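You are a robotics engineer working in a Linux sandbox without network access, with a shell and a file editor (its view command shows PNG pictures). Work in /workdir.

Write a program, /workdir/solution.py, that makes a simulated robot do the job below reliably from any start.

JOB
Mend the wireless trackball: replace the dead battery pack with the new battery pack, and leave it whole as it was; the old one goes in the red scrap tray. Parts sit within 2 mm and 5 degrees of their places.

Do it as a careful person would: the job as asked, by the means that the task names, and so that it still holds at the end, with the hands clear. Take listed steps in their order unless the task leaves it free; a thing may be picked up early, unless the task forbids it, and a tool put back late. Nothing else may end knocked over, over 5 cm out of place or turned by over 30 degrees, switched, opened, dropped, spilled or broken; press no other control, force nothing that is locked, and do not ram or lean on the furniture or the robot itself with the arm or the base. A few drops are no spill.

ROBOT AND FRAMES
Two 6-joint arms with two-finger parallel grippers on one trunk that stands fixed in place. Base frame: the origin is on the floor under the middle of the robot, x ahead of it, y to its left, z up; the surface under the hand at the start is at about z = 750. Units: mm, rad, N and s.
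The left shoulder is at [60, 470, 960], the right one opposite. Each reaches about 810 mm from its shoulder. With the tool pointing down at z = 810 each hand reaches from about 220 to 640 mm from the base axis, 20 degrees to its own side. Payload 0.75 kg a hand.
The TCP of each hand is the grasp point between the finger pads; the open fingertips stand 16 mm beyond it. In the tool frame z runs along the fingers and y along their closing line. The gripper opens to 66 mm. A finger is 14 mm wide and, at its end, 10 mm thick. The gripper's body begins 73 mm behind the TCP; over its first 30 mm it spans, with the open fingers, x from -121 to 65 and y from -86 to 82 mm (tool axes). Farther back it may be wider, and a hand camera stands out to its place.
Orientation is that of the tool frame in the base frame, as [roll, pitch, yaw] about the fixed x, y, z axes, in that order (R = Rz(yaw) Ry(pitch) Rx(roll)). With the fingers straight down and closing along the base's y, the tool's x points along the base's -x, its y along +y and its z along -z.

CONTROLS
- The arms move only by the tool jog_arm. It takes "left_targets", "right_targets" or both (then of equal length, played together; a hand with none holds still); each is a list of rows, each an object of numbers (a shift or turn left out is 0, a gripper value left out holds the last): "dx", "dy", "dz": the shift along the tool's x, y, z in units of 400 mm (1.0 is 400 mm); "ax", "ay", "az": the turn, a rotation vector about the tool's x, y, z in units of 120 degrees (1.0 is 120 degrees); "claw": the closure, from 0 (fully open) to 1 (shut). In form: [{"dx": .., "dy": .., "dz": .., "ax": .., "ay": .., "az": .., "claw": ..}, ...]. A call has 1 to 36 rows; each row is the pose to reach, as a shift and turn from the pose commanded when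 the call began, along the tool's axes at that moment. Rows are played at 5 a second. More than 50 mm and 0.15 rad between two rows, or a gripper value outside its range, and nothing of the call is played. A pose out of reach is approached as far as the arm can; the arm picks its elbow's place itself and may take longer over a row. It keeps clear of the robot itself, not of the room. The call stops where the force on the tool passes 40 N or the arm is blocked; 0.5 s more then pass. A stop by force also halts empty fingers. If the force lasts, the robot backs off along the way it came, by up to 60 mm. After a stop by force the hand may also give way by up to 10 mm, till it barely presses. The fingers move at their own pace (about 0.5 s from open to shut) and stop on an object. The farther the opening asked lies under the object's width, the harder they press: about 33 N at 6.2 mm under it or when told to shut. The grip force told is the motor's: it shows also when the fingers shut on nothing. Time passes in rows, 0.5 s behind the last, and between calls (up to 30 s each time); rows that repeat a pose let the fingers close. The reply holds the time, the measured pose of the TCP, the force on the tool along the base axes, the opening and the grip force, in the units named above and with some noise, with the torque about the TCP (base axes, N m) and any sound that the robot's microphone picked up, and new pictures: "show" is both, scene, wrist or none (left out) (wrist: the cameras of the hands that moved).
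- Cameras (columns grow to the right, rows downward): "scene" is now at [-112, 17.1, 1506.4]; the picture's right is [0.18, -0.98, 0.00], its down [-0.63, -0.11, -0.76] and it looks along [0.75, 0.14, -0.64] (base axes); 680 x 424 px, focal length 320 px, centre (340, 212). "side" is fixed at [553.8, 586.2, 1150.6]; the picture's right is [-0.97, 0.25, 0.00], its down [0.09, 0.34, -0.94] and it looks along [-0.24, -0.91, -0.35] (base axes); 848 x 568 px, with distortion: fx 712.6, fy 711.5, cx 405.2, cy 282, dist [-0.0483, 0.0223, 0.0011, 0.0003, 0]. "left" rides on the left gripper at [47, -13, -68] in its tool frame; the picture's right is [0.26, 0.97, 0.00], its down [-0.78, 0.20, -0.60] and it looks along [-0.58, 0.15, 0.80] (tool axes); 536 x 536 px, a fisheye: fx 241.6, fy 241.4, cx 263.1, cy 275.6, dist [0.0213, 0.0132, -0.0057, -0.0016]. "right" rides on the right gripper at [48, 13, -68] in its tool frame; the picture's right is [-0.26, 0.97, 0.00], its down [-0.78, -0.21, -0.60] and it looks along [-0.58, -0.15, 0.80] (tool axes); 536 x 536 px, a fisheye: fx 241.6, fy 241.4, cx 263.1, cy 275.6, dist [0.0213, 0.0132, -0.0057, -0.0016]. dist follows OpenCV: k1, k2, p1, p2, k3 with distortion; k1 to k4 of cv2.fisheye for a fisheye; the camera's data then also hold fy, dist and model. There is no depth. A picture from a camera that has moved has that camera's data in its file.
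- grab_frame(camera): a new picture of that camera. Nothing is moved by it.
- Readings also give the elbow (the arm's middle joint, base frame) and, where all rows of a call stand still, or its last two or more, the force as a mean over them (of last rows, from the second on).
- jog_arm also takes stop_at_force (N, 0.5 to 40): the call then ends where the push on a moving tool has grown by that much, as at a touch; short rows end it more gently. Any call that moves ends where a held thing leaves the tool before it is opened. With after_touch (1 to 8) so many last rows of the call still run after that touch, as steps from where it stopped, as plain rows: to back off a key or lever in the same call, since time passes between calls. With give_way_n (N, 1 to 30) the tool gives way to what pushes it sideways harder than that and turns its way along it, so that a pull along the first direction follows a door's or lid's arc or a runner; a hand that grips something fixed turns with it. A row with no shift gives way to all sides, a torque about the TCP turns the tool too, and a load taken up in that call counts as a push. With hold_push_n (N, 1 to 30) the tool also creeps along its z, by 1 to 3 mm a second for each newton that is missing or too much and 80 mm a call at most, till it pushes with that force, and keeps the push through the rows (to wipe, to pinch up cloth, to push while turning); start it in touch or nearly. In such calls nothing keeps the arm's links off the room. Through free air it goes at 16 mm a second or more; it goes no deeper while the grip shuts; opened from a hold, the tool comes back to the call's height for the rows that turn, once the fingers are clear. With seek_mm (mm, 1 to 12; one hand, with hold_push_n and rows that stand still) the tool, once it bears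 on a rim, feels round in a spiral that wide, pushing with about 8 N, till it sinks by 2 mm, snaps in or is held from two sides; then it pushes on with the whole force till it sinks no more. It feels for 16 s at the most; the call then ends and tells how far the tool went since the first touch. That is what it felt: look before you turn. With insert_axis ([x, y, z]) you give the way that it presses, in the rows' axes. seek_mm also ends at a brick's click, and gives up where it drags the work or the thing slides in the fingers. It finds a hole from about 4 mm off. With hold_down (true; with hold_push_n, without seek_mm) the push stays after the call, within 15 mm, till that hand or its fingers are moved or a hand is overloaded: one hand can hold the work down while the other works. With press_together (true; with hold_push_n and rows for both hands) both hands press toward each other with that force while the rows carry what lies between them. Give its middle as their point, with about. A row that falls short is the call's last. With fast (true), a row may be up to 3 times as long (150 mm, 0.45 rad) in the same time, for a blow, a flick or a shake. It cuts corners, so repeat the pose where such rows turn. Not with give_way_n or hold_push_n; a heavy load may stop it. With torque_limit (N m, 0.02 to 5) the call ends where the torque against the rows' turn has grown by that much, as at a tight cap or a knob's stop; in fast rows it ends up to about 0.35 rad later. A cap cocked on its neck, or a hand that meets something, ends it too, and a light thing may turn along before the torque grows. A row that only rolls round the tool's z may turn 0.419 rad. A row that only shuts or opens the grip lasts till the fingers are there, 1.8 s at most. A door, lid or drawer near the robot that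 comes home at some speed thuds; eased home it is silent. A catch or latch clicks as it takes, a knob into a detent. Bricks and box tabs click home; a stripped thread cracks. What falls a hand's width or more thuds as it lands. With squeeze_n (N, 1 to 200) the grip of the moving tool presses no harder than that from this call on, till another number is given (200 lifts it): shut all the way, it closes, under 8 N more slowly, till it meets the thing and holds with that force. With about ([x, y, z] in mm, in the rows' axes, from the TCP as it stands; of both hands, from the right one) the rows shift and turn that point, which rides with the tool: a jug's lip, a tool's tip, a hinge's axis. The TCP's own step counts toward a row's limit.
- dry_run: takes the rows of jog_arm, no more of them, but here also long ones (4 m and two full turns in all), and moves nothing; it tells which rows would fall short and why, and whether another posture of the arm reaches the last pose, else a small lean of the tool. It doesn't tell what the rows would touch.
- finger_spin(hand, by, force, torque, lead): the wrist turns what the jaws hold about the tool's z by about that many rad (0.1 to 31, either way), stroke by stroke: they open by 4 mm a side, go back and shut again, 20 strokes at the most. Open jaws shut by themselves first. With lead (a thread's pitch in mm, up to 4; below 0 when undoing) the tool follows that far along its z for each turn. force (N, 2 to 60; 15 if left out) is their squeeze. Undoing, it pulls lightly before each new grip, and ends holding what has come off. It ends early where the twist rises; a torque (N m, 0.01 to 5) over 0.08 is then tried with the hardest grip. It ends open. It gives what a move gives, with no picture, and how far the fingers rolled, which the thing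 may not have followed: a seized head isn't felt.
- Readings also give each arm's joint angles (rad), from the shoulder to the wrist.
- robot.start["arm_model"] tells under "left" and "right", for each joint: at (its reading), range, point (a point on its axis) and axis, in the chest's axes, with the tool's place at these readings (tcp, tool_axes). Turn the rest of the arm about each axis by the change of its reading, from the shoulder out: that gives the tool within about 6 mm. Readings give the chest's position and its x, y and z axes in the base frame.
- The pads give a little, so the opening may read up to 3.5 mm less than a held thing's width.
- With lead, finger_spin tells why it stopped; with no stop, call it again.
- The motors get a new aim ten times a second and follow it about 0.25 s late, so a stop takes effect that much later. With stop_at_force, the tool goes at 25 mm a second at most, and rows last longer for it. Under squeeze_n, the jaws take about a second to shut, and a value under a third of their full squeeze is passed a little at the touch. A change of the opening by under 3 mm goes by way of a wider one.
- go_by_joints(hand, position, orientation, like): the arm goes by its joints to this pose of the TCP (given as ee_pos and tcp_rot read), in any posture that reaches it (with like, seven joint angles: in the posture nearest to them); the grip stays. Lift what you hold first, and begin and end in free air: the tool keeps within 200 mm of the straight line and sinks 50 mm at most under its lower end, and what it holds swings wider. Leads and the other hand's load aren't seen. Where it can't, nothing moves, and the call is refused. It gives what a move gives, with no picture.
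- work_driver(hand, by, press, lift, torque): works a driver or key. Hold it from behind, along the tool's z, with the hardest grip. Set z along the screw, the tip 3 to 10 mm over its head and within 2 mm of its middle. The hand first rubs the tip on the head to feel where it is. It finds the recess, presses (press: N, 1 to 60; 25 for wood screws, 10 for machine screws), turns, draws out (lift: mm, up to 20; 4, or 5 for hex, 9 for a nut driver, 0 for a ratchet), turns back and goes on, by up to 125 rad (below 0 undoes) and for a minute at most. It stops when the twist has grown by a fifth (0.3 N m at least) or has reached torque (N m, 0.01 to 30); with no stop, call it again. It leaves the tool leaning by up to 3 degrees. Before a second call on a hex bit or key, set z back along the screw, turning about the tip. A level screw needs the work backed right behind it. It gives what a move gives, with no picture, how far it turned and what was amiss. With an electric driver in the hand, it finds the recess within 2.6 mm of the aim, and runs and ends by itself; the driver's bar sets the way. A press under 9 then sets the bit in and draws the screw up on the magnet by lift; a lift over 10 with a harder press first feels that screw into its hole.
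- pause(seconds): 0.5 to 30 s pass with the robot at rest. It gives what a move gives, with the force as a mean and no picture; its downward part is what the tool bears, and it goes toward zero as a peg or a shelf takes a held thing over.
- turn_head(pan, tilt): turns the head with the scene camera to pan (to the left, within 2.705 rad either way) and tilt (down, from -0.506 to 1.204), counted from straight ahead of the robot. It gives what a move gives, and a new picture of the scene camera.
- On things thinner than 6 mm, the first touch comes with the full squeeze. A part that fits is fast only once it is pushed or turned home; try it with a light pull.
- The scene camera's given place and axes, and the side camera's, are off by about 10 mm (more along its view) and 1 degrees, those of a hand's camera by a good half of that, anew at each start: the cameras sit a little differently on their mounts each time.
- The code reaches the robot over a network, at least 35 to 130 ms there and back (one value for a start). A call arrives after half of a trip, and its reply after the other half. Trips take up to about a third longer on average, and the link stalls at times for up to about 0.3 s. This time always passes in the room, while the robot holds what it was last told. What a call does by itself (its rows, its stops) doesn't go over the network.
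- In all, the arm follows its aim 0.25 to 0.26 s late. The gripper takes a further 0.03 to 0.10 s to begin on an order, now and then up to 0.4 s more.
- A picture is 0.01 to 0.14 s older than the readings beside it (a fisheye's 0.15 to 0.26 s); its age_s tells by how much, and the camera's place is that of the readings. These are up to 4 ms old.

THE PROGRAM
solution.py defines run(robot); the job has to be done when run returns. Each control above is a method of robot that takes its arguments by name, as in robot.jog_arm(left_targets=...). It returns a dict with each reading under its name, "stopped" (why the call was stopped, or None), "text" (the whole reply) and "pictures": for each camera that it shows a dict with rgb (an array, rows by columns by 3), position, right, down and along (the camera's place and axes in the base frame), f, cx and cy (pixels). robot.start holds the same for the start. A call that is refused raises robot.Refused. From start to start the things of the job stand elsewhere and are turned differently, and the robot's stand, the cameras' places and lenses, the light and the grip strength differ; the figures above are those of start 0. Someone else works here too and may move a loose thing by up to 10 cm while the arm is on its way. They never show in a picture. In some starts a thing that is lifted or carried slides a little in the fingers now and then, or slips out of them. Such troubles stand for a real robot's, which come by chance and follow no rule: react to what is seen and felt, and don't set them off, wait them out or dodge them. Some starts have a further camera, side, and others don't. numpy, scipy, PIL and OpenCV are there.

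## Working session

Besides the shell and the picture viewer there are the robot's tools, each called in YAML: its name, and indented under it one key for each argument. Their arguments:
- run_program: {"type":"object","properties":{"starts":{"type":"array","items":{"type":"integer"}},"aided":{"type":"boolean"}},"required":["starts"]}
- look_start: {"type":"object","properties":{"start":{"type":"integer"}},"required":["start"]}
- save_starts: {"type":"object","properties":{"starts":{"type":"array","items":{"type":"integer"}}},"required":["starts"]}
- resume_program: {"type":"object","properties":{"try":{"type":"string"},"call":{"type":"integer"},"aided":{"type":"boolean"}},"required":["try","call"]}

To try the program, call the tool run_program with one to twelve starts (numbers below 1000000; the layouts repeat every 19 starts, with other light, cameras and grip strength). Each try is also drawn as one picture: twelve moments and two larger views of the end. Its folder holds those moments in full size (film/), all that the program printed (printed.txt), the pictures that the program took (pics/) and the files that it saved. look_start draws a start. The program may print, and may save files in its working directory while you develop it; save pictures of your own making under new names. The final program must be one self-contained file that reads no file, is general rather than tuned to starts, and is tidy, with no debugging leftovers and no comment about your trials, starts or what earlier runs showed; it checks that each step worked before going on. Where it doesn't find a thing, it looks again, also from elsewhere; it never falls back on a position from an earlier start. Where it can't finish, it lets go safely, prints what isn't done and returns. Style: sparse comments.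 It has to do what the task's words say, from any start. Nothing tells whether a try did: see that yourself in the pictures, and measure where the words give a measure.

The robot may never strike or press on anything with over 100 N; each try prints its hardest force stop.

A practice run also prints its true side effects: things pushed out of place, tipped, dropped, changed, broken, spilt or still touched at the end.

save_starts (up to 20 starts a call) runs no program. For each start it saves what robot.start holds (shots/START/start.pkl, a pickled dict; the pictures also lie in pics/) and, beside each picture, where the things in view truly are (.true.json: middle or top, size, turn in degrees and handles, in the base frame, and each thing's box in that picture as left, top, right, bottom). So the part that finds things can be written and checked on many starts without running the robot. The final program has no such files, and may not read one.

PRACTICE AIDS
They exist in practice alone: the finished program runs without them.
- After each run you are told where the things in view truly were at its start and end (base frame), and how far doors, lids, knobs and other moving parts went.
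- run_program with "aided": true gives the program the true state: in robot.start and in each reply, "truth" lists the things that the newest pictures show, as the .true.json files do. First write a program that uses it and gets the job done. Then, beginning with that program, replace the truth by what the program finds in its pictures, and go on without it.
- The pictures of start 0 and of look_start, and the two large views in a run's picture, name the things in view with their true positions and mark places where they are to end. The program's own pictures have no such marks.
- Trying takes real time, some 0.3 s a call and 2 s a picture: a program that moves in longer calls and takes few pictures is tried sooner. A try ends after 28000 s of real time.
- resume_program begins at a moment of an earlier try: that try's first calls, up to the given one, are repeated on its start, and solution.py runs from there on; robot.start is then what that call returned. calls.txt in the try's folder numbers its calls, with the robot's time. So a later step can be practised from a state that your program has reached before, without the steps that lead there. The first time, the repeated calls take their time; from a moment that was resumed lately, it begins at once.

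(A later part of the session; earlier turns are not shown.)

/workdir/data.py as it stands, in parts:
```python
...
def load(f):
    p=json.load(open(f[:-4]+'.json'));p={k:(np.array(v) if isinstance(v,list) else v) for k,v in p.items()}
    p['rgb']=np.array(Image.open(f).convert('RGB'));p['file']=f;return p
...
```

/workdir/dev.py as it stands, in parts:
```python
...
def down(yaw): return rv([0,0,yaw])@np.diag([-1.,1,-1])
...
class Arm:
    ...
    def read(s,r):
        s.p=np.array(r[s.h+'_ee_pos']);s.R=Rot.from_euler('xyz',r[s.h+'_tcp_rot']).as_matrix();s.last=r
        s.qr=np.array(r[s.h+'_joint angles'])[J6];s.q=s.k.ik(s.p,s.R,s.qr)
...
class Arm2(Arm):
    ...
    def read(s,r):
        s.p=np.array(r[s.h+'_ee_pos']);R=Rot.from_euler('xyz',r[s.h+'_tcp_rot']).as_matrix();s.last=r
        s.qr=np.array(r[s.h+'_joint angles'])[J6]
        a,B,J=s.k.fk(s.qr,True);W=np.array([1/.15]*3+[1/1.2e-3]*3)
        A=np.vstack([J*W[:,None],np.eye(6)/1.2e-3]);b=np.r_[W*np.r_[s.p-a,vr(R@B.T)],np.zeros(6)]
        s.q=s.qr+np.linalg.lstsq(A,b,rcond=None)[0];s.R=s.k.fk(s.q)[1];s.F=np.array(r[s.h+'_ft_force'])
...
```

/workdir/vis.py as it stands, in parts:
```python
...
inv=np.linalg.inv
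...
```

View /workdir/v/a.png

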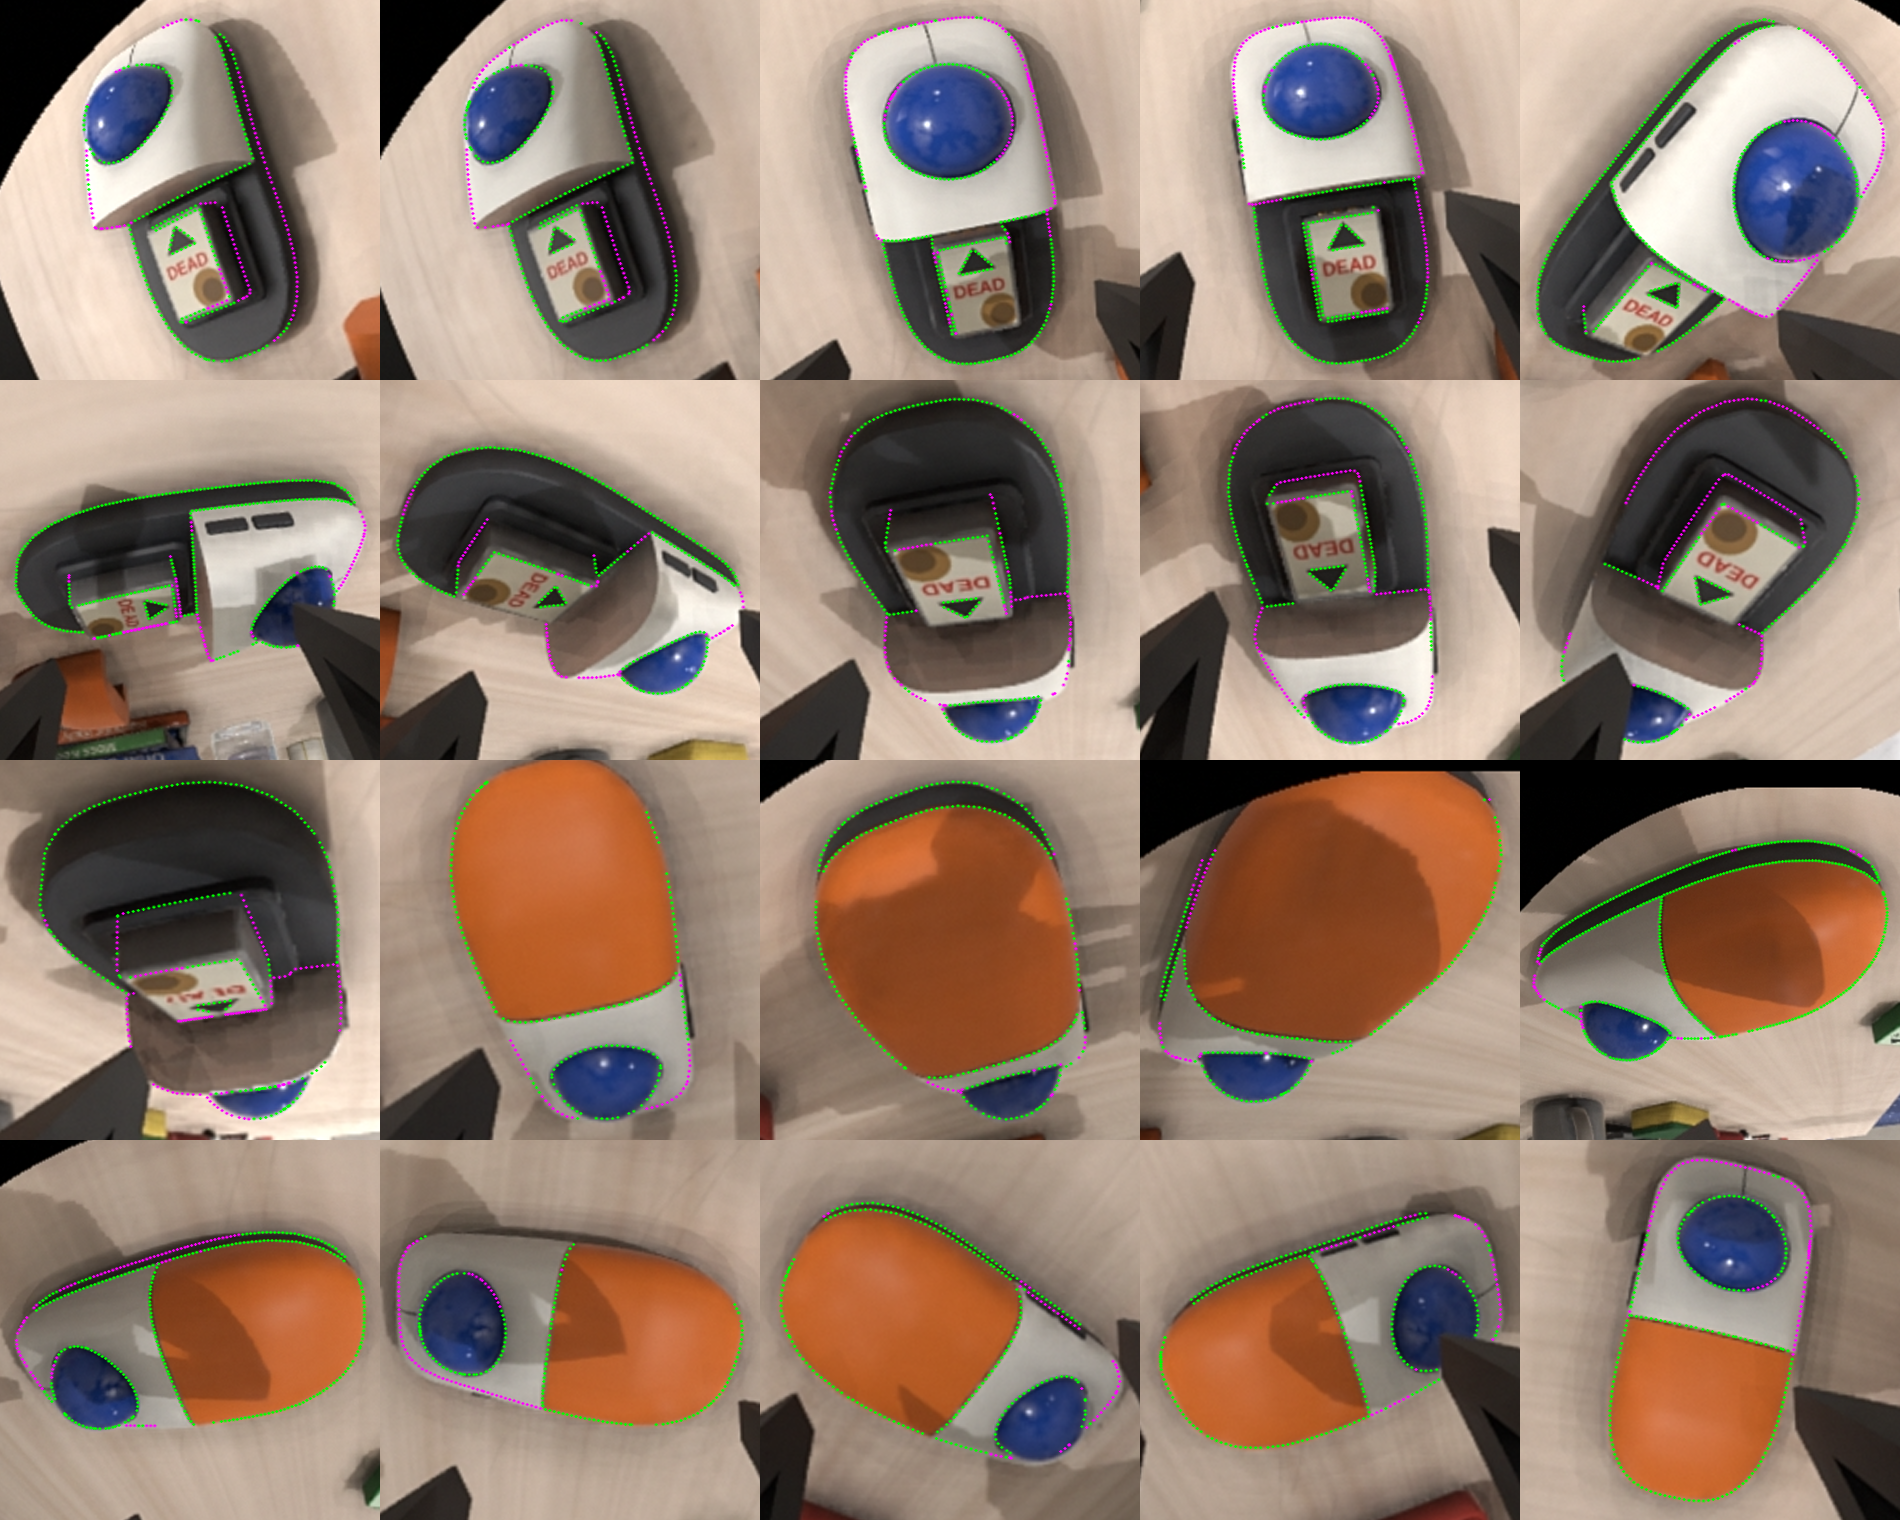

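```bash
mkdir -p /workdir/src; cd /workdir; cat > src/a_base.py <<'E'
"""Replace the trackball's battery pack: one hand works, the other holds the body down."""
import cv2
import numpy as np
from numpy.linalg import inv, norm
from scipy import ndimage
from scipy.interpolate import CubicSpline, LinearNDInterpolator
from scipy.spatial.transform import Rotation

DESK_Z = 750.0
UP = np.array([0.0, 0.0, 1.0])


class Trouble(Exception):
    """A step did not work out."""


# ---------------------------------------------------------------- frames

def rot(w):
    return cv2.Rodrigues(np.array(w, float))[0]


def rotvec(T):
    return Rotation.from_matrix(T[:3, :3]).as_rotvec()


def frame(p=(0, 0, 0), R=np.eye(3)):
    T = np.eye(4)
    T[:3, :3], T[:3, 3] = R, p
    return T


def twist(x):
    return frame(x[:3], rot(x[3:]))


def untwist(T):
    return np.r_[T[:3, 3], rotvec(T)]


def apply(T, points):
    return np.asarray(points, float) @ T[:3, :3].T + T[:3, 3]


def unit(v):
    return v / np.maximum(norm(v, axis=-1, keepdims=True), 1e-12)


def between(a, b):
    """The shortest turn that takes direction a to direction b."""
    return rot(unit(np.cross(a, b)) * np.arctan2(norm(np.cross(a, b)), a @ b))


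def planar(x, y, yaw, z=DESK_Z):
    return frame((x, y, z), rot(UP * yaw))


def heading(T):
    return np.arctan2(T[1, 0] - T[0, 1], T[0, 0] + T[1, 1])


def raised(T, dz):
    return frame(UP * dz) @ T


def wrap(angle):
    return (angle + np.pi) % (2 * np.pi) - np.pi


def hand_pose(p, azimuth, lean=0):
    """Fingers down, the camera side toward the azimuth and the wrist leaning that way (degrees)."""
    R = rot(UP * np.radians(azimuth)) @ np.diag([1.0, -1, -1]) @ rot((0, -np.radians(lean), 0))
    return frame(p, R)


E
cat > src/b_vision.py <<'E'
# ---------------------------------------------------------------- pictures

DESK, ORANGE, GREY, BLACK, BLUE, GREEN, LABEL, SLATE, RED, HIDDEN = range(10)
# Lightness, red over blue, and greenness as log ratios to the desk, and their spreads.
TINT = np.array([[0, 0, 0], [-.35, .9, .02], [.2, -.1, .01], [-.95, -.1, -.01], [-.7, -.82, -.155],
                 [-.75, -.1, .42], [.25, -.07, .05], [-.4, -.05, 0], [-.8, .72, -.33], [0, 0, 0]])
SPREAD = np.array([[.3, .06, .015], [.22, .16, .035], [.25, .06, .015], [.25, .1, .02], [.25, .2, .035],
                   [.3, .07, .1], [.2, .06, .03], [.35, .08, .02], [.25, .15, .07], [1, 1, 1]])
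TO_TINT = np.array([[1 / 3, 1, -.5], [1 / 3, 0, 1], [1 / 3, -1, -.5]], np.float32)


def tint(rgb):
    return np.log(rgb + 6) @ TO_TINT


class Picture:
    def __init__(self, data):
        self.rgb = data["rgb"].astype(np.float32)
        self.f = np.array([data["f"], data.get("fy", data["f"])])
        self.centre = np.array([data["cx"], data["cy"]]) - .5
        self.fisheye = data["dist"] if data.get("model") == "fisheye" else None
        axes = np.array([data["right"], data["down"], data["along"]]).T
        self.place = frame(data["position"], Rotation.from_matrix(axes).as_matrix())
        self.fingers = []

    def bend(self, angle):
        return angle * np.polyval([*self.fisheye[::-1], 1], angle ** 2)

    def project(self, points):
        side, depth = points[..., :2], points[..., 2:]
        if self.fisheye is None:
            return side / np.maximum(depth, 1e-3) * self.f + self.centre
        return unit(side) * self.bend(np.arctan2(norm(side, axis=-1, keepdims=True), depth)) * self.f + self.centre

    def rays(self, pixels):
        side = (pixels - self.centre) / self.f
        radius = norm(side, axis=-1, keepdims=True)
        angle = np.arctan(radius)
        if self.fisheye is not None:
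            for _ in range(6):
                angle = np.minimum(angle + radius - self.bend(angle), 1.4)
        return np.concatenate([unit(side) * np.sin(angle), np.cos(angle)], -1)

    def on_level(self, pixels, z):
        rays = self.rays(pixels) @ self.place[:3, :3].T
        return self.place[:3, 3] + rays * (z - self.place[2, 3]) / np.minimum(rays[..., 2:], -1e-3)

    def pixels(self, points):
        return self.project(apply(inv(self.place), points))

    def sample(self, pixels):
        grid = pixels.astype(np.float32).reshape(len(pixels), -1, 2)
        return cv2.remap(self.rgb, grid, None, cv2.INTER_LINEAR).reshape(*pixels.shape[:-1], 3)

    def inside(self, pixels):
        size = np.array(self.rgb.shape[1::-1])
        ok = ((pixels > 2) & (pixels < size - 3)).all(-1)
        return ok if self.fisheye is None else ok & (norm(pixels - self.centre, axis=-1) < .49 * size[0])


class Mesh:
    """A coloured surface, made from grids of points."""

    def __init__(self, *grids):
        points, faces, colours, count = [], [], [], 0
        for grid, colour in grids:
            index = count + np.arange(grid.size // 3).reshape(grid.shape[:2])
            count += index.size
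            a, b, c, d = index[:-1, :-1], index[:-1, 1:], index[1:, 1:], index[1:, :-1]
            points.append(grid.reshape(-1, 3))
            faces += [np.stack(corners, -1).reshape(-1, 3) for corners in ((a, b, c), (a, c, d))]
            colours += [np.broadcast_to(colour, a.shape).ravel()] * 2
        self.points = np.vstack(points)
        _, first, same = np.unique(self.points.round(3) + 0.0, axis=0, return_index=True, return_inverse=True)
        faces = first[same.ravel()][np.vstack(faces)]
        proper = (faces != np.roll(faces, 1, 1)).all(1)
        self.faces, self.colours = faces[proper], np.concatenate(colours)[proper]
        edges = np.sort(np.stack([self.faces, np.roll(self.faces, -1, 1)], -1).reshape(-1, 2), 1)
        self.edges, one, which = np.unique(edges, axis=0, return_index=True, return_inverse=True)
        other = one.copy()
        other[which.ravel()] = np.arange(len(edges))
        self.sides = np.stack([one, other], 1) // 3


def cast(scene, rays):
    """Colour and distance of what each ray meets first; scene holds (mesh, pose in the camera's frame)."""
    distance, colour = np.full(len(rays), 1e4), np.full(len(rays), DESK)
    for mesh, T in scene:
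        a, b, c = apply(T, mesh.points)[mesh.faces].transpose(1, 0, 2)
        normal = np.cross(b - a, c - a)
        offset = (normal * a).sum(1)
        front = np.flatnonzero(offset < 0)
        hit = np.ones((len(rays), len(front)), bool)
        for p, q in ((a, b), (b, c), (c, a)):
            hit &= rays.astype(np.float32) @ unit(np.cross(p[front], q[front])).T.astype(np.float32) <= 1e-7
        ray, face = np.nonzero(hit)
        face = front[face]
        far = offset[face] / np.minimum((rays[ray] * normal[face]).sum(1), -1e-9)
        np.minimum.at(distance, ray, far)
        first = far <= distance[ray]
        colour[ray[first]] = mesh.colours[face[first]]
    return colour, distance


def outline(pic, mesh, T, others=(), gap=2.5):
    """The mesh's visible colour borders: model points, normals in the picture, the colours on both sides."""
    points = apply(T, mesh.points)
    a, b, c = points[mesh.faces].transpose(1, 0, 2)
    front = ((np.cross(b - a, c - a) * a).sum(1) < 0)[mesh.sides]
    colours = mesh.colours[mesh.sides]
    border = (front[:, 0] != front[:, 1]) | (colours[:, 0] != colours[:, 1]) | (mesh.sides[:, 0] == mesh.sides[:, 1])
    a, b = points[mesh.edges[front.any(1) & border].T]
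    run = np.r_[0, np.cumsum(np.minimum(norm(pic.project(b) - pic.project(a), axis=1), 150) + 1e-6)]
    at = np.interp(np.arange(0, run[-1], gap), run, np.arange(len(run)))
    a, b = a[at.astype(int)], b[at.astype(int)]
    points = a + (b - a) * (at % 1)[:, None]
    pixels = pic.project(points)
    normals = unit(pic.project(points + 1e-3 * (b - a)) - pixels)[:, ::-1] * [1, -1]
    probes = np.vstack([pixels + k * normals for k in (-2, -.15, .15, 2)])
    colour, distance = (v.reshape(4, -1) for v in cast([(mesh, T), *others], pic.rays(probes)))
    ok = (colour[1] != colour[2]) & (colour[0] == colour[1]) & (colour[2] == colour[3]) & (colour != HIDDEN).all(0)
    ok &= (distance[1:3].min(0) > norm(points, axis=1) - 5) & pic.inside(pixels)
    return apply(inv(T), points[ok]), normals[ok], colour[1:3, ok]


def match(pic, pixels, normals, colours, reach):
    """How far along each normal the expected colour step lies, and how well it shows."""
    along = np.arange(-reach - 3, reach + 3.1, .5)
    line = pixels[:, None] + along[:, None] * normals[:, None]
    aside = normals[:, None, ::-1] * [.8, -.8]
    rgb = (pic.sample(line) + pic.sample(line + aside) + pic.sample(line - aside)) / 3
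    tints = ndimage.uniform_filter1d(tint(rgb), 3, 1)
    step, sharp = tints[:, 10:-2] - tints[:, 2:-10], tints[:, 8:-4] - tints[:, 4:-8]
    want, spread = (TINT[colours[1]] - TINT[colours[0]])[:, None], np.hypot(*SPREAD[colours])[:, None]
    like = np.exp(-(((step - want) / spread) ** 2).sum(2) / 12)
    share = (step * want / spread ** 2).sum(2) / ((want / spread) ** 2).sum(2)
    size = norm(sharp / [.4, .3, .12], axis=2)
    score = like * np.clip(2 * share, 0, 1) * size / (size + .5) * pic.inside(line[:, :-12]) * pic.inside(line[:, 12:])
    best = (score * (1 - .3 * abs(along[6:-6]) / reach)).argmax(1)
    rows = np.arange(len(pixels))
    window = rgb[rows[:, None], best[:, None] + np.arange(13)]
    low = window[:, :3].mean(1, keepdims=True)
    rise = window[:, -3:].mean(1, keepdims=True) - low
    mix = ((window - low) * rise).sum(2) / ((rise ** 2).sum(2) + 1)
    fine = (.5 - np.clip(mix[:, 2:-2], 0, 1)).sum(1) / 2
    return along[6:-6][best] + fine, np.clip((score[rows, best] - .1) / .5, 0, 1)


def fit(pic, mesh, prior, spread, others=(), reaches=(8, 5, 3, 3), start=None):
    """The mesh's pose in the camera's frame, its covariance, and the share of the outline that was found."""
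    T, stiff = prior if start is None else start, inv(spread)
    for reach in reaches:
        points, normals, colours = outline(pic, mesh, T, others)
        if len(points) < 12:
            return T, spread, 0.0
        pixels = pic.project(apply(T, points))
        shift, trust = match(pic, pixels, normals, colours, reach)
        goal = (pixels * normals).sum(1) + shift
        for scale in reach * np.array([.5, .35, .25, .2]):
            seen = apply(T, points)
            now = (pic.project(seen) * normals).sum(1)
            slope = np.stack([(pic.project(seen + .01 * axis) * normals).sum(1) - now for axis in T[:3, :3].T], 1) * 100
            slope = np.hstack([slope, np.cross(points, slope)])
            weight = trust / (1 + ((goal - now) / scale) ** 2) ** 2 / (1 + scale ** 2)
            posterior = inv(slope.T @ (slope * weight[:, None]) + stiff)
            T = T @ twist(posterior @ (slope.T @ (weight * (goal - now)) - stiff @ untwist(inv(prior) @ T)))
    clear = norm((TINT[colours[1]] - TINT[colours[0]]) / np.hypot(*SPREAD[colours]), axis=1) > 2
    return T, posterior, ((abs(goal - now) < 1.2) & (trust > .15))[clear].sum() / (clear.sum() + 5)


def doubt(*sigmas):
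    return np.diag(np.array(sigmas, float) ** 2)


E
python3 - <<'E'
import pickle
m=pickle.load(open('/workdir/m2.pkl','rb'))[0]
print({k:round(float(v),3) for k,v in m.items()})
E
cat > src/c_shapes.py <<'E'
# ---------------------------------------------------------------- shapes (mm; y points toward the ball)

DECK = 10.2


def footprint(angle, share=1.0):
    c, s = np.cos(angle), np.sin(angle)
    power = np.where(s > 0, 4.15, 3.016)
    k = share / (abs(c) ** power + abs(s) ** power) ** (1 / power)
    return k * c * 27.82 * np.polyval([-.062, .136, .134, -.111, 1], k * s), k * s * 61


def dome(first, last):
    angle, rise = np.linspace(first, last, 25)[None], np.linspace(0, np.pi / 2, 10)[:, None]
    s = np.sin(angle)
    p, q = 3.33 - np.where(s > 0, .382, .635) * s * s, 3.469 + np.where(s > 0, .193, .446) * s * s
    k = 1.0
    for _ in range(12):
        k = k / ((k * abs(np.cos(rise))) ** p + (k * np.sin(rise)) ** q) ** (2 / (p + q))
    x, y = footprint(angle, k * np.cos(rise))
    height = CubicSpline(np.linspace(-61, 61, 7), [11.8, 24.94, 28.45, 29.23, 24.42, 17.25, 11.7])(y)
    grid = np.stack([x, y, DECK + .01 + height * k * np.sin(rise)], -1)
    return grid, np.vstack([grid[:, 0], grid[-2::-1, -1]])


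def oblong(a, b, z, radius=0.0):
    angle = np.radians(np.repeat([0, 90, 180, 270], 3) + np.tile([0, 45, 90], 4))
    corner = np.repeat([[1, 1], [-1, 1], [-1, -1], [1, -1]], 3, 0) * [a - radius, b - radius]
    ring = np.c_[corner + radius * np.c_[np.cos(angle), np.sin(angle)], np.full(12, z)]
    return np.vstack([ring, ring[:1]])


def middle(ring):
    return ring * 0 + ring[:-1].mean(0)


def body_grids():
    x, y = footprint(np.linspace(0, 2 * np.pi, 49))
    out = unit(np.c_[np.gradient(y), -np.gradient(x)])
    out[[0, -1]] = 1, 0
    slab = [np.c_[np.c_[x, y] + out * grow, 0 * x + z] for grow, z in ((-.5, 0), (.1, 1.4), (.1, 9.15), (-.4, DECK))]
    shell, wall = (part + [0, .5, 0] * (1 - part[..., 1:2] / 61) for part in dome(0, np.pi))
    top = LinearNDInterpolator(shell[..., :2].reshape(-1, 2), shell[..., 2].ravel())
    around = np.linspace(0, 2 * np.pi, 29)

    def ball(e):
        return [0, 27.44, 26.75] + 17.21 * np.stack([np.cos(e) * np.cos(around), np.cos(e) * np.sin(around), np.sin(e)], -1)

    low = 0 * around + .4
    for _ in range(8):
        low = (low + np.arcsin((top(ball(low)[:, :2]) - 26.6) / 17.21)) / 2
    bay = np.array([oblong(16.5, 21.5, 10, 2), oblong(16.5, 21.5, 13, 2), oblong(12.3, 17.3, 10.3, 1)]) - [0, 24, 0]
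    return [(np.array([*slab, middle(slab[-1])]), BLACK), (bay, BLACK), (shell, GREY),
            (np.array([wall, wall * [0, 1, 0] + UP * DECK]), GREY),
            (ball(low + (np.pi / 2 - low) * np.linspace(0, 1, 8)[:, None]), BLUE)]


def cover_grids():
    shell, wall = dome(np.pi, 2 * np.pi)
    notch, mouth = (np.clip(part, [-19, -48, 0], [19, 0, 23]) for part in (wall, shell[0]))
    back = notch - [0, 48, 0]
    grids = shell, np.array([wall, notch, back, back * [0, 1, 0] + UP * DECK]), np.array([mouth, shell[0]])
    return [(grid - COVER_SEAT[:3, 3], ORANGE) for grid in grids]


def pack_grids(colour):
    rings = [oblong(12 - inset, 17 - inset, z, 1.6 - inset)
             for inset, z in ((1.58, -7), (.47, -6.53), (0, -5.42), (0, 5.42), (.47, 6.53), (1.58, 7))]
    label = oblong(10.7, 15.35, 7.05)
    arrow = np.array([[6.1, 5.8, 7.1], [0, 13.7, 7.1], [-6.1, 5.8, 7.1], [6.1, 5.8, 7.1]])
    return [(np.array([middle(rings[0]), *rings, middle(rings[-1])]), colour),
            (np.array([label, middle(label)]), LABEL), (np.array([arrow, middle(arrow)]), BLACK)]


def tray_grids():
    rings = [oblong(42.5, 50, 0, 8), oblong(42.5, 50, 19, 8), oblong(39.5, 47, 19, 5), oblong(39.5, 47, 4, 5)]
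    return [(np.array([*rings, middle(rings[-1])]), RED)]


def finger_mesh(opening, colour):
    w = opening / 2
    tip = np.array([[7.56, w, 16], [7.4, w + 2.07, 16], [-2.38, w + 2.07, 16], [-2.38, w, 16], [7.56, w, 16]])
    knee = np.array([[16.7, w + 3.9, -25], [15.9, w + 19.2, -25], [-16.9, w + 19.2, -25], [-16.9, w + 3.9, -25],
                     [16.7, w + 3.9, -25]])
    grid = np.array([knee + (knee - tip) * .6, knee, tip, middle(tip)])
    return Mesh(*[((grid * [1, s, 1])[:, ::s], np.array([[HIDDEN], [colour], [colour]])) for s in (1, -1)])


def placed(grids, T):
    return [(apply(T, grid), colour) for grid, colour in grids]


COVER_SEAT = frame((0, -28, DECK + 12))
PACK_SEAT = frame((0, -24, 15.5))

E
cat > t_match.py <<'E'
import sys,pickle,time
exec(''.join(open('/workdir/src/%s.py'%n).read() for n in ('a_base','b_vision','c_shapes')))
import vis,parts
np.set_printoptions(precision=2,suppress=True,linewidth=200)
m,views,occ,names=pickle.load(open('m2.pkl','rb'))
MESH=dict(opened=Mesh(*body_grids(),*placed(pack_grids(SLATE),PACK_SEAT)),closed=Mesh(*body_grids(),*placed(cover_grids(),COVER_SEAT)),cov=Mesh(*placed(cover_grids(),COVER_SEAT)),newpack=Mesh(*placed(pack_grids(GREEN),frame((0,0,7)))))
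rng=np.random.default_rng(0);res={}
for v,o,n in zip(views,occ,names):
    p=v[0]
    if p.model!='fisheye': continue
    pic=Picture(dict(rgb=p.rgb,f=p.f[0],fy=p.f[1],cx=p.c[0]+.5,cy=p.c[1]+.5,model='fisheye',dist=p.k,position=p.T[:3,3],right=p.T[:3,0],down=p.T[:3,1],along=p.T[:3,2]))
    oo=[(finger_mesh(2*abs(o[0][0].V[10,1]),HIDDEN),o[0][1])]
    T0,C,q=fit(pic,MESH[n],v[1],doubt(5,5,5,.05,.05,.05),oo,(3,3))
    out=[]
    for k in range(4):
        T=v[1]@twist(rng.normal(size=6)*[3,3,2,.02,.02,.06])
        T1,C1,q1=fit(pic,MESH[n],T,doubt(8,8,4,.03,.03,.1),oo,(14,10,7,5,3,3));d=untwist(inv(T0)@T1)
        out.append('%.1f/%.1f/%.2f'%(norm(d[:3]),np.degrees(norm(d[3:])),q1))
    d=untwist(inv(v[1])@T0);print(n,round(q,2),d[:3],np.degrees(d[3:]),np.sqrt(np.diag(C))*[1,1,1,57,57,57],*out)
E
time python3 t_match.py
```

```text
{'a': 27.82, 't1': -0.111, 't2': 0.134, 't3': 0.136, 't4': -0.062, 'nf': 4.15, 'nr': 3.016, 'z0': 10.208, 'h0': 11.785, 'h1': 24.939, 'h2': 28.453, 'h3': 29.229, 'h4': 24.42, 'h5': 17.254, 'h6': 11.675, 'p': 3.33, 'q': 3.469, 'pr': -0.635, 'pf': -0.382, 'qr': 0.446, 'qf': 0.193, 'ys': 0.52, 'yb': 27.437, 'zb': 26.754, 'rb': 17.212, 'ch': 0.484, 'zc': 1.39, 'br': 61.001, 'bf': 61.0, 'r0': 0.223, 'r1': -0.374, 'r2': -0.002, 'db': -0.09, 'zt': 1.05, 'ct': 0.404, 'yc': -0.125, 'zr': 13.0, 'cw': 18.949, 'cz': 22.921, 'pa': 12.0, 'pb': 17.0, 'ph': 14.0, 'pr_': 1.584, 'la': 10.696, 'lb': 15.355, 'aw': 6.109, 'a0': 5.826, 'a1': 13.711, 'sx': 0.091, 'sy': -24.073, 'sz': 8.722}
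opened 0.75 [ 0.25 -0.02  0.62] [0.65 0.37 0.12] [0.28 0.14 0.43 0.46 0.36 0.3 ] 0.3/0.3/0.74 0.2/0.4/0.75 0.3/0.3/0.75 0.4/0.4/0.75
opened 0.79 [ 0.04 -0.09  0.21] [0.18 0.39 0.29] [0.24 0.14 0.32 0.34 0.39 0.29] 0.0/0.1/0.79 0.0/0.0/0.79 0.1/0.2/0.78 0.0/0.3/0.78
opened 0.84 [ 0.11 -0.05  0.06] [-0.02 -0.05 -0.11] [0.1  0.08 0.17 0.14 0.36 0.12] 0.0/0.1/0.84 0.1/0.1/0.84 0.0/0.1/0.84 0.0/0.1/0.84
opened 0.89 [-0.01  0.06  0.38] [0.34 0.22 0.07] [0.11 0.07 0.18 0.19 0.37 0.13] 0.0/0.1/0.88 0.0/0.0/0.88 0.0/0.0/0.88 0.0/0.0/0.88
opened 0.91 [-0.02  0.11  0.21] [ 0.12 -0.15  0.02] [0.08 0.07 0.12 0.12 0.22 0.11] 0.0/0.1/0.91 0.0/0.0/0.91 0.0/0.0/0.91 0.0/0.0/0.91
opened 0.95 [-0.25  0.04  0.24] [0.25 0.16 0.28] [0.18 0.08 0.17 0.22 0.33 0.22] 0.1/0.1/0.95 0.1/0.1/0.96 0.0/0.1/0.94 0.0/0.1/0.95
opened 0.91 [-0.13 -0.06  0.08] [-0.08  0.28 -0.01] [0.17 0.14 0.14 0.26 0.36 0.23] 0.0/0.1/0.91 0.0/0.1/0.91 0.1/0.2/0.91 0.0/0.0/0.91
opened 0.85 [-0.06  0.01  0.06] [-0.05  0.25  0.06] [0.13 0.21 0.14 0.24 0.33 0.21] 0.0/0.1/0.85 0.1/0.2/0.85 0.0/0.0/0.84 0.1/0.2/0.84
opened 0.85 [-0.09  0.01  0.05] [0.04 0.25 0.23] [0.13 0.16 0.18 0.31 0.35 0.2 ] 0.1/0.2/0.84 0.0/0.1/0.85 0.0/0.1/0.84 0.0/0.1/0.84
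opened 0.64 [-0.13  0.1  -0.06] [0.03 0.44 0.22] [0.2  0.26 0.23 0.38 0.38 0.29] 1.8/1.8/0.56 1.8/1.6/0.57 2.0/1.3/0.61 2.1/1.5/0.54
opened 0.8 [ 0.01 -0.11  0.18] [ 0.03  0.11 -0.08] [0.18 0.23 0.12 0.22 0.31 0.33] 0.0/0.1/0.80 0.1/0.2/0.81 0.0/0.1/0.80 0.1/0.2/0.81
closed 0.97 [-0.03  0.08  0.43] [ 0.31 -0.13  0.12] [0.27 0.22 0.28 0.33 0.77 0.24] 0.2/0.5/0.97 0.2/0.5/0.97 0.1/0.3/0.97 0.2/0.4/0.97
closed 0.96 [0.21 0.1  0.03] [ 0.18 -0.01 -0.32] [0.25 0.26 0.16 0.3  0.63 0.28] 0.3/0.5/0.96 0.0/0.3/0.96 0.2/0.3/0.96 0.0/0.1/0.96
closed 0.89 [ 0.    0.2  -0.06] [ 0.   -0.23 -0.17] [0.18 0.31 0.16 0.26 0.53 0.3 ] 0.0/0.1/0.89 0.0/0.2/0.87 0.1/0.1/0.87 0.1/0.1/0.87
closed 0.96 [ 0.    0.03 -0.01] [-0.13 -0.08  0.16] [0.14 0.08 0.09 0.13 0.26 0.13] 0.0/0.1/0.96 0.0/0.0/0.96 0.0/0.1/0.96 0.0/0.0/0.96
closed 0.82 [-0.1   0.11  0.15] [0.06 0.47 0.13] [0.18 0.1  0.17 0.21 0.54 0.16] 0.1/0.2/0.82 0.0/0.0/0.82 0.1/0.2/0.82 0.1/0.3/0.82
closed 0.96 [-0.85  0.25  0.7 ] [0.62 3.44 0.57] [0.21 0.1  0.22 0.2  0.63 0.2 ] 0.3/1.3/0.97 0.2/0.8/0.97 0.2/1.0/0.97 0.3/1.2/0.96
closed 0.88 [-0.29  0.03  0.42] [0.22 0.41 0.24] [0.26 0.18 0.36 0.48 0.72 0.27] 0.2/0.5/0.88 0.2/0.4/0.87 0.4/1.0/0.88 0.4/0.9/0.88
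closed 0.91 [-0.03  0.16  0.36] [ 0.27 -0.25 -0.01] [0.18 0.11 0.28 0.24 0.57 0.22] 0.1/0.3/0.91 0.1/0.3/0.91 0.0/0.1/0.91 0.0/0.1/0.91
closed 0.96 [0.06 0.37 1.  ] [ 0.78 -0.12 -0.16] [0.23 0.11 0.26 0.27 0.71 0.18] 0.2/0.9/0.96 0.2/1.0/0.96 0.2/1.0/0.96 0.2/0.7/0.96
closed 0.97 [-0.34  0.17  0.67] [0.57 1.1  0.16] [0.24 0.11 0.21 0.26 0.69 0.18] 0.2/0.9/0.97 0.2/0.9/0.97 0.2/0.6/0.98 0.4/1.4/0.97
closed 0.95 [ 0.3   0.1  -0.01] [ 0.05 -0.5  -0.31] [0.21 0.16 0.11 0.26 0.55 0.19] 0.1/0.2/0.97 0.2/0.4/0.97 0.1/0.1/0.97 0.3/0.6/0.97
closed 0.98 [-0.08  0.01  0.05] [-0.02  0.08  0.04] [0.15 0.12 0.09 0.19 0.33 0.15] 0.0/0.0/0.98 0.1/0.1/0.98 0.0/0.1/0.98 0.0/0.1/0.98
closed 0.96 [ 0.1  -0.03 -0.08] [-0.06 -0.04 -0.11] [0.15 0.07 0.1  0.13 0.28 0.14] 0.0/0.1/0.96 0.0/0.0/0.97 0.0/0.1/0.96 0.0/0.1/0.95
closed 0.98 [-0.06  0.11  0.16] [-0.06 -0.1  -0.05] [0.17 0.09 0.17 0.19 0.39 0.15] 0.0/0.1/0.98 0.0/0.1/0.98 0.0/0.0/0.98 0.1/0.2/0.98
closed 0.94 [-0.02  0.08  0.16] [ 0.08 -0.06  0.05] [0.15 0.1  0.21 0.2  0.45 0.18] 0.1/0.3/0.93 0.0/0.0/0.94 0.1/0.4/0.94 0.0/0.1/0.93
closed 0.95 [-1.08  0.13  0.62] [0.34 3.48 1.07] [0.33 0.14 0.37 0.37 1.06 0.28] 0.5/1.7/0.89 0.2/0.6/0.90 0.5/1.6/0.89 0.4/1.5/0.89
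closed 0.94 [-0.15  0.32  0.63] [0.4  1.2  0.03] [0.2  0.09 0.2  0.16 0.55 0.18] 0.2/0.6/0.94 0.1/0.4/0.95 0.1/0.3/0.95 0.0/0.1/0.94
closed 0.89 [-0.05  0.4   0.72] [0.47 0.04 0.  ] [0.18 0.08 0.19 0.17 0.57 0.14] 0.0/0.1/0.89 0.2/0.6/0.91 0.0/0.1/0.89 0.2/0.7/0.91
closed 0.96 [ 0.22 -0.03  0.22] [ 0.09 -0.46 -0.17] [0.26 0.2  0.2  0.4  0.72 0.25] 0.3/0.7/0.96 0.1/0.1/0.96 0.2/0.5/0.96 0.1/0.2/0.96
closed 0.96 [ 0.07 -0.05  0.19] [ 0.01 -0.15 -0.02] [0.26 0.16 0.16 0.35 0.71 0.24] 0.1/0.3/0.96 0.1/0.2/0.96 0.3/0.7/0.97 0.1/0.2/0.96
cov 0.86 [-0.29  0.17  0.09] [0.25 0.62 0.21] [0.51 0.34 0.75 0.67 1.46 0.53] 1.0/0.8/0.87 0.8/1.1/0.89 0.2/0.7/0.87 0.1/0.2/0.86
newpack 0.92 [-0.09  0.14 -0.35] [-0.01 -0.48 -0.11] [1.31 0.76 1.55 1.19 1.41 1.14] 1.9/1.8/0.85 1.3/1.0/0.87 1.3/0.9/0.94 1.1/1.2/0.94
cov 0.95 [ 0.29 -0.01 -0.04] [ 0.32 -0.11  0.21] [1.   0.84 0.74 0.75 0.78 0.6 ] 0.2/0.5/0.95 0.1/0.3/0.95 0.2/0.3/0.95 0.1/0.2/0.95
cov 0.8 [0.37 0.42 0.37] [ 0.44 -0.7   0.23] [2.1  0.52 1.3  0.84 1.01 1.06] 1.0/0.9/0.78 1.1/0.5/0.78 0.4/0.5/0.78 0.5/0.3/0.81
newpack 0.92 [ 0.01 -0.09  0.04] [-0.03 -0.06 -0.06] [0.89 1.84 0.95 0.79 1.16 1.32] 0.4/0.5/0.93 1.2/0.7/0.93 0.3/0.3/0.92 0.2/0.6/0.93
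cov 0.96 [ 0.19  0.18 -0.09] [ 0.15 -0.04 -0.22] [0.91 0.23 0.72 0.47 0.98 0.54] 0.2/0.2/0.96 0.5/0.4/0.96 0.1/0.2/0.96 0.2/0.2/0.96
newpack 0.91 [ 0.2  -0.26  0.25] [-0.01  0.09 -0.01] [1.66 1.99 1.47 1.32 1.32 1.54] 0.2/0.8/0.90 0.8/0.7/0.91 0.5/1.3/0.90 2.3/1.6/0.91
newpack 0.89 [-0.49  0.3  -0.35] [-0.08 -0.13  0.08] [2.24 1.49 1.36 1.36 1.43 1.99] 0.9/0.8/0.89 1.0/1.3/0.90 1.1/1.7/0.91 2.3/3.5/0.89
newpack 0.71 [ 0.03  0.16 -0.26] [ 0.19 -0.37 -0.08] [0.67 0.67 1.4  1.12 2.03 0.81] 0.2/0.8/0.72 0.7/0.8/0.70 0.4/1.3/0.70 0.3/0.2/0.71
newpack 0.76 [ 0.11  0.1  -0.04] [ 0.04 -0.4  -0.06] [0.76 2.52 1.36 0.84 1.23 1.07] 0.7/0.7/0.77 0.2/0.2/0.78 0.5/0.5/0.76 0.9/1.5/0.73
newpack 0.91 [ 0.43 -0.21  0.63] [ 1.02  0.1  -0.64] [1.53 1.33 2.04 1.53 1.61 1.47] 1.1/1.4/0.92 0.3/1.9/0.91 0.9/1.0/0.90 2.4/1.3/0.88
newpack 0.89 [-0.46  0.04 -0.39] [-0.08  0.77 -0.1 ] [0.82 0.3  1.64 1.34 1.41 0.91] 0.4/0.5/0.87 0.6/0.3/0.90 1.1/0.5/0.91 0.6/1.0/0.89
newpack 0.9 [0.57 0.09 0.04] [ 0.24 -1.69 -0.42] [0.76 0.9  1.35 1.05 1.29 0.92] 0.6/1.3/0.86 0.5/0.7/0.89 0.8/2.5/0.80 0.3/1.1/0.88
cov 0.93 [ 0.07  0.02 -0.19] [ 0.13 -0.37  0.03] [0.24 0.21 0.3  0.39 0.74 0.28] 0.4/0.6/0.95 0.2/0.2/0.95 0.0/0.0/0.94 1.1/1.9/0.93
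cov 0.86 [ 0.04  0.05 -0.03] [ 0.1  -0.02 -0.13] [0.25 0.2  0.3  0.37 0.76 0.3 ] 0.1/0.3/0.85 0.2/0.8/0.86 0.3/0.4/0.86 0.1/0.3/0.82
real	0m33.937s
user	1m4.568s
sys	0m0.540s
```

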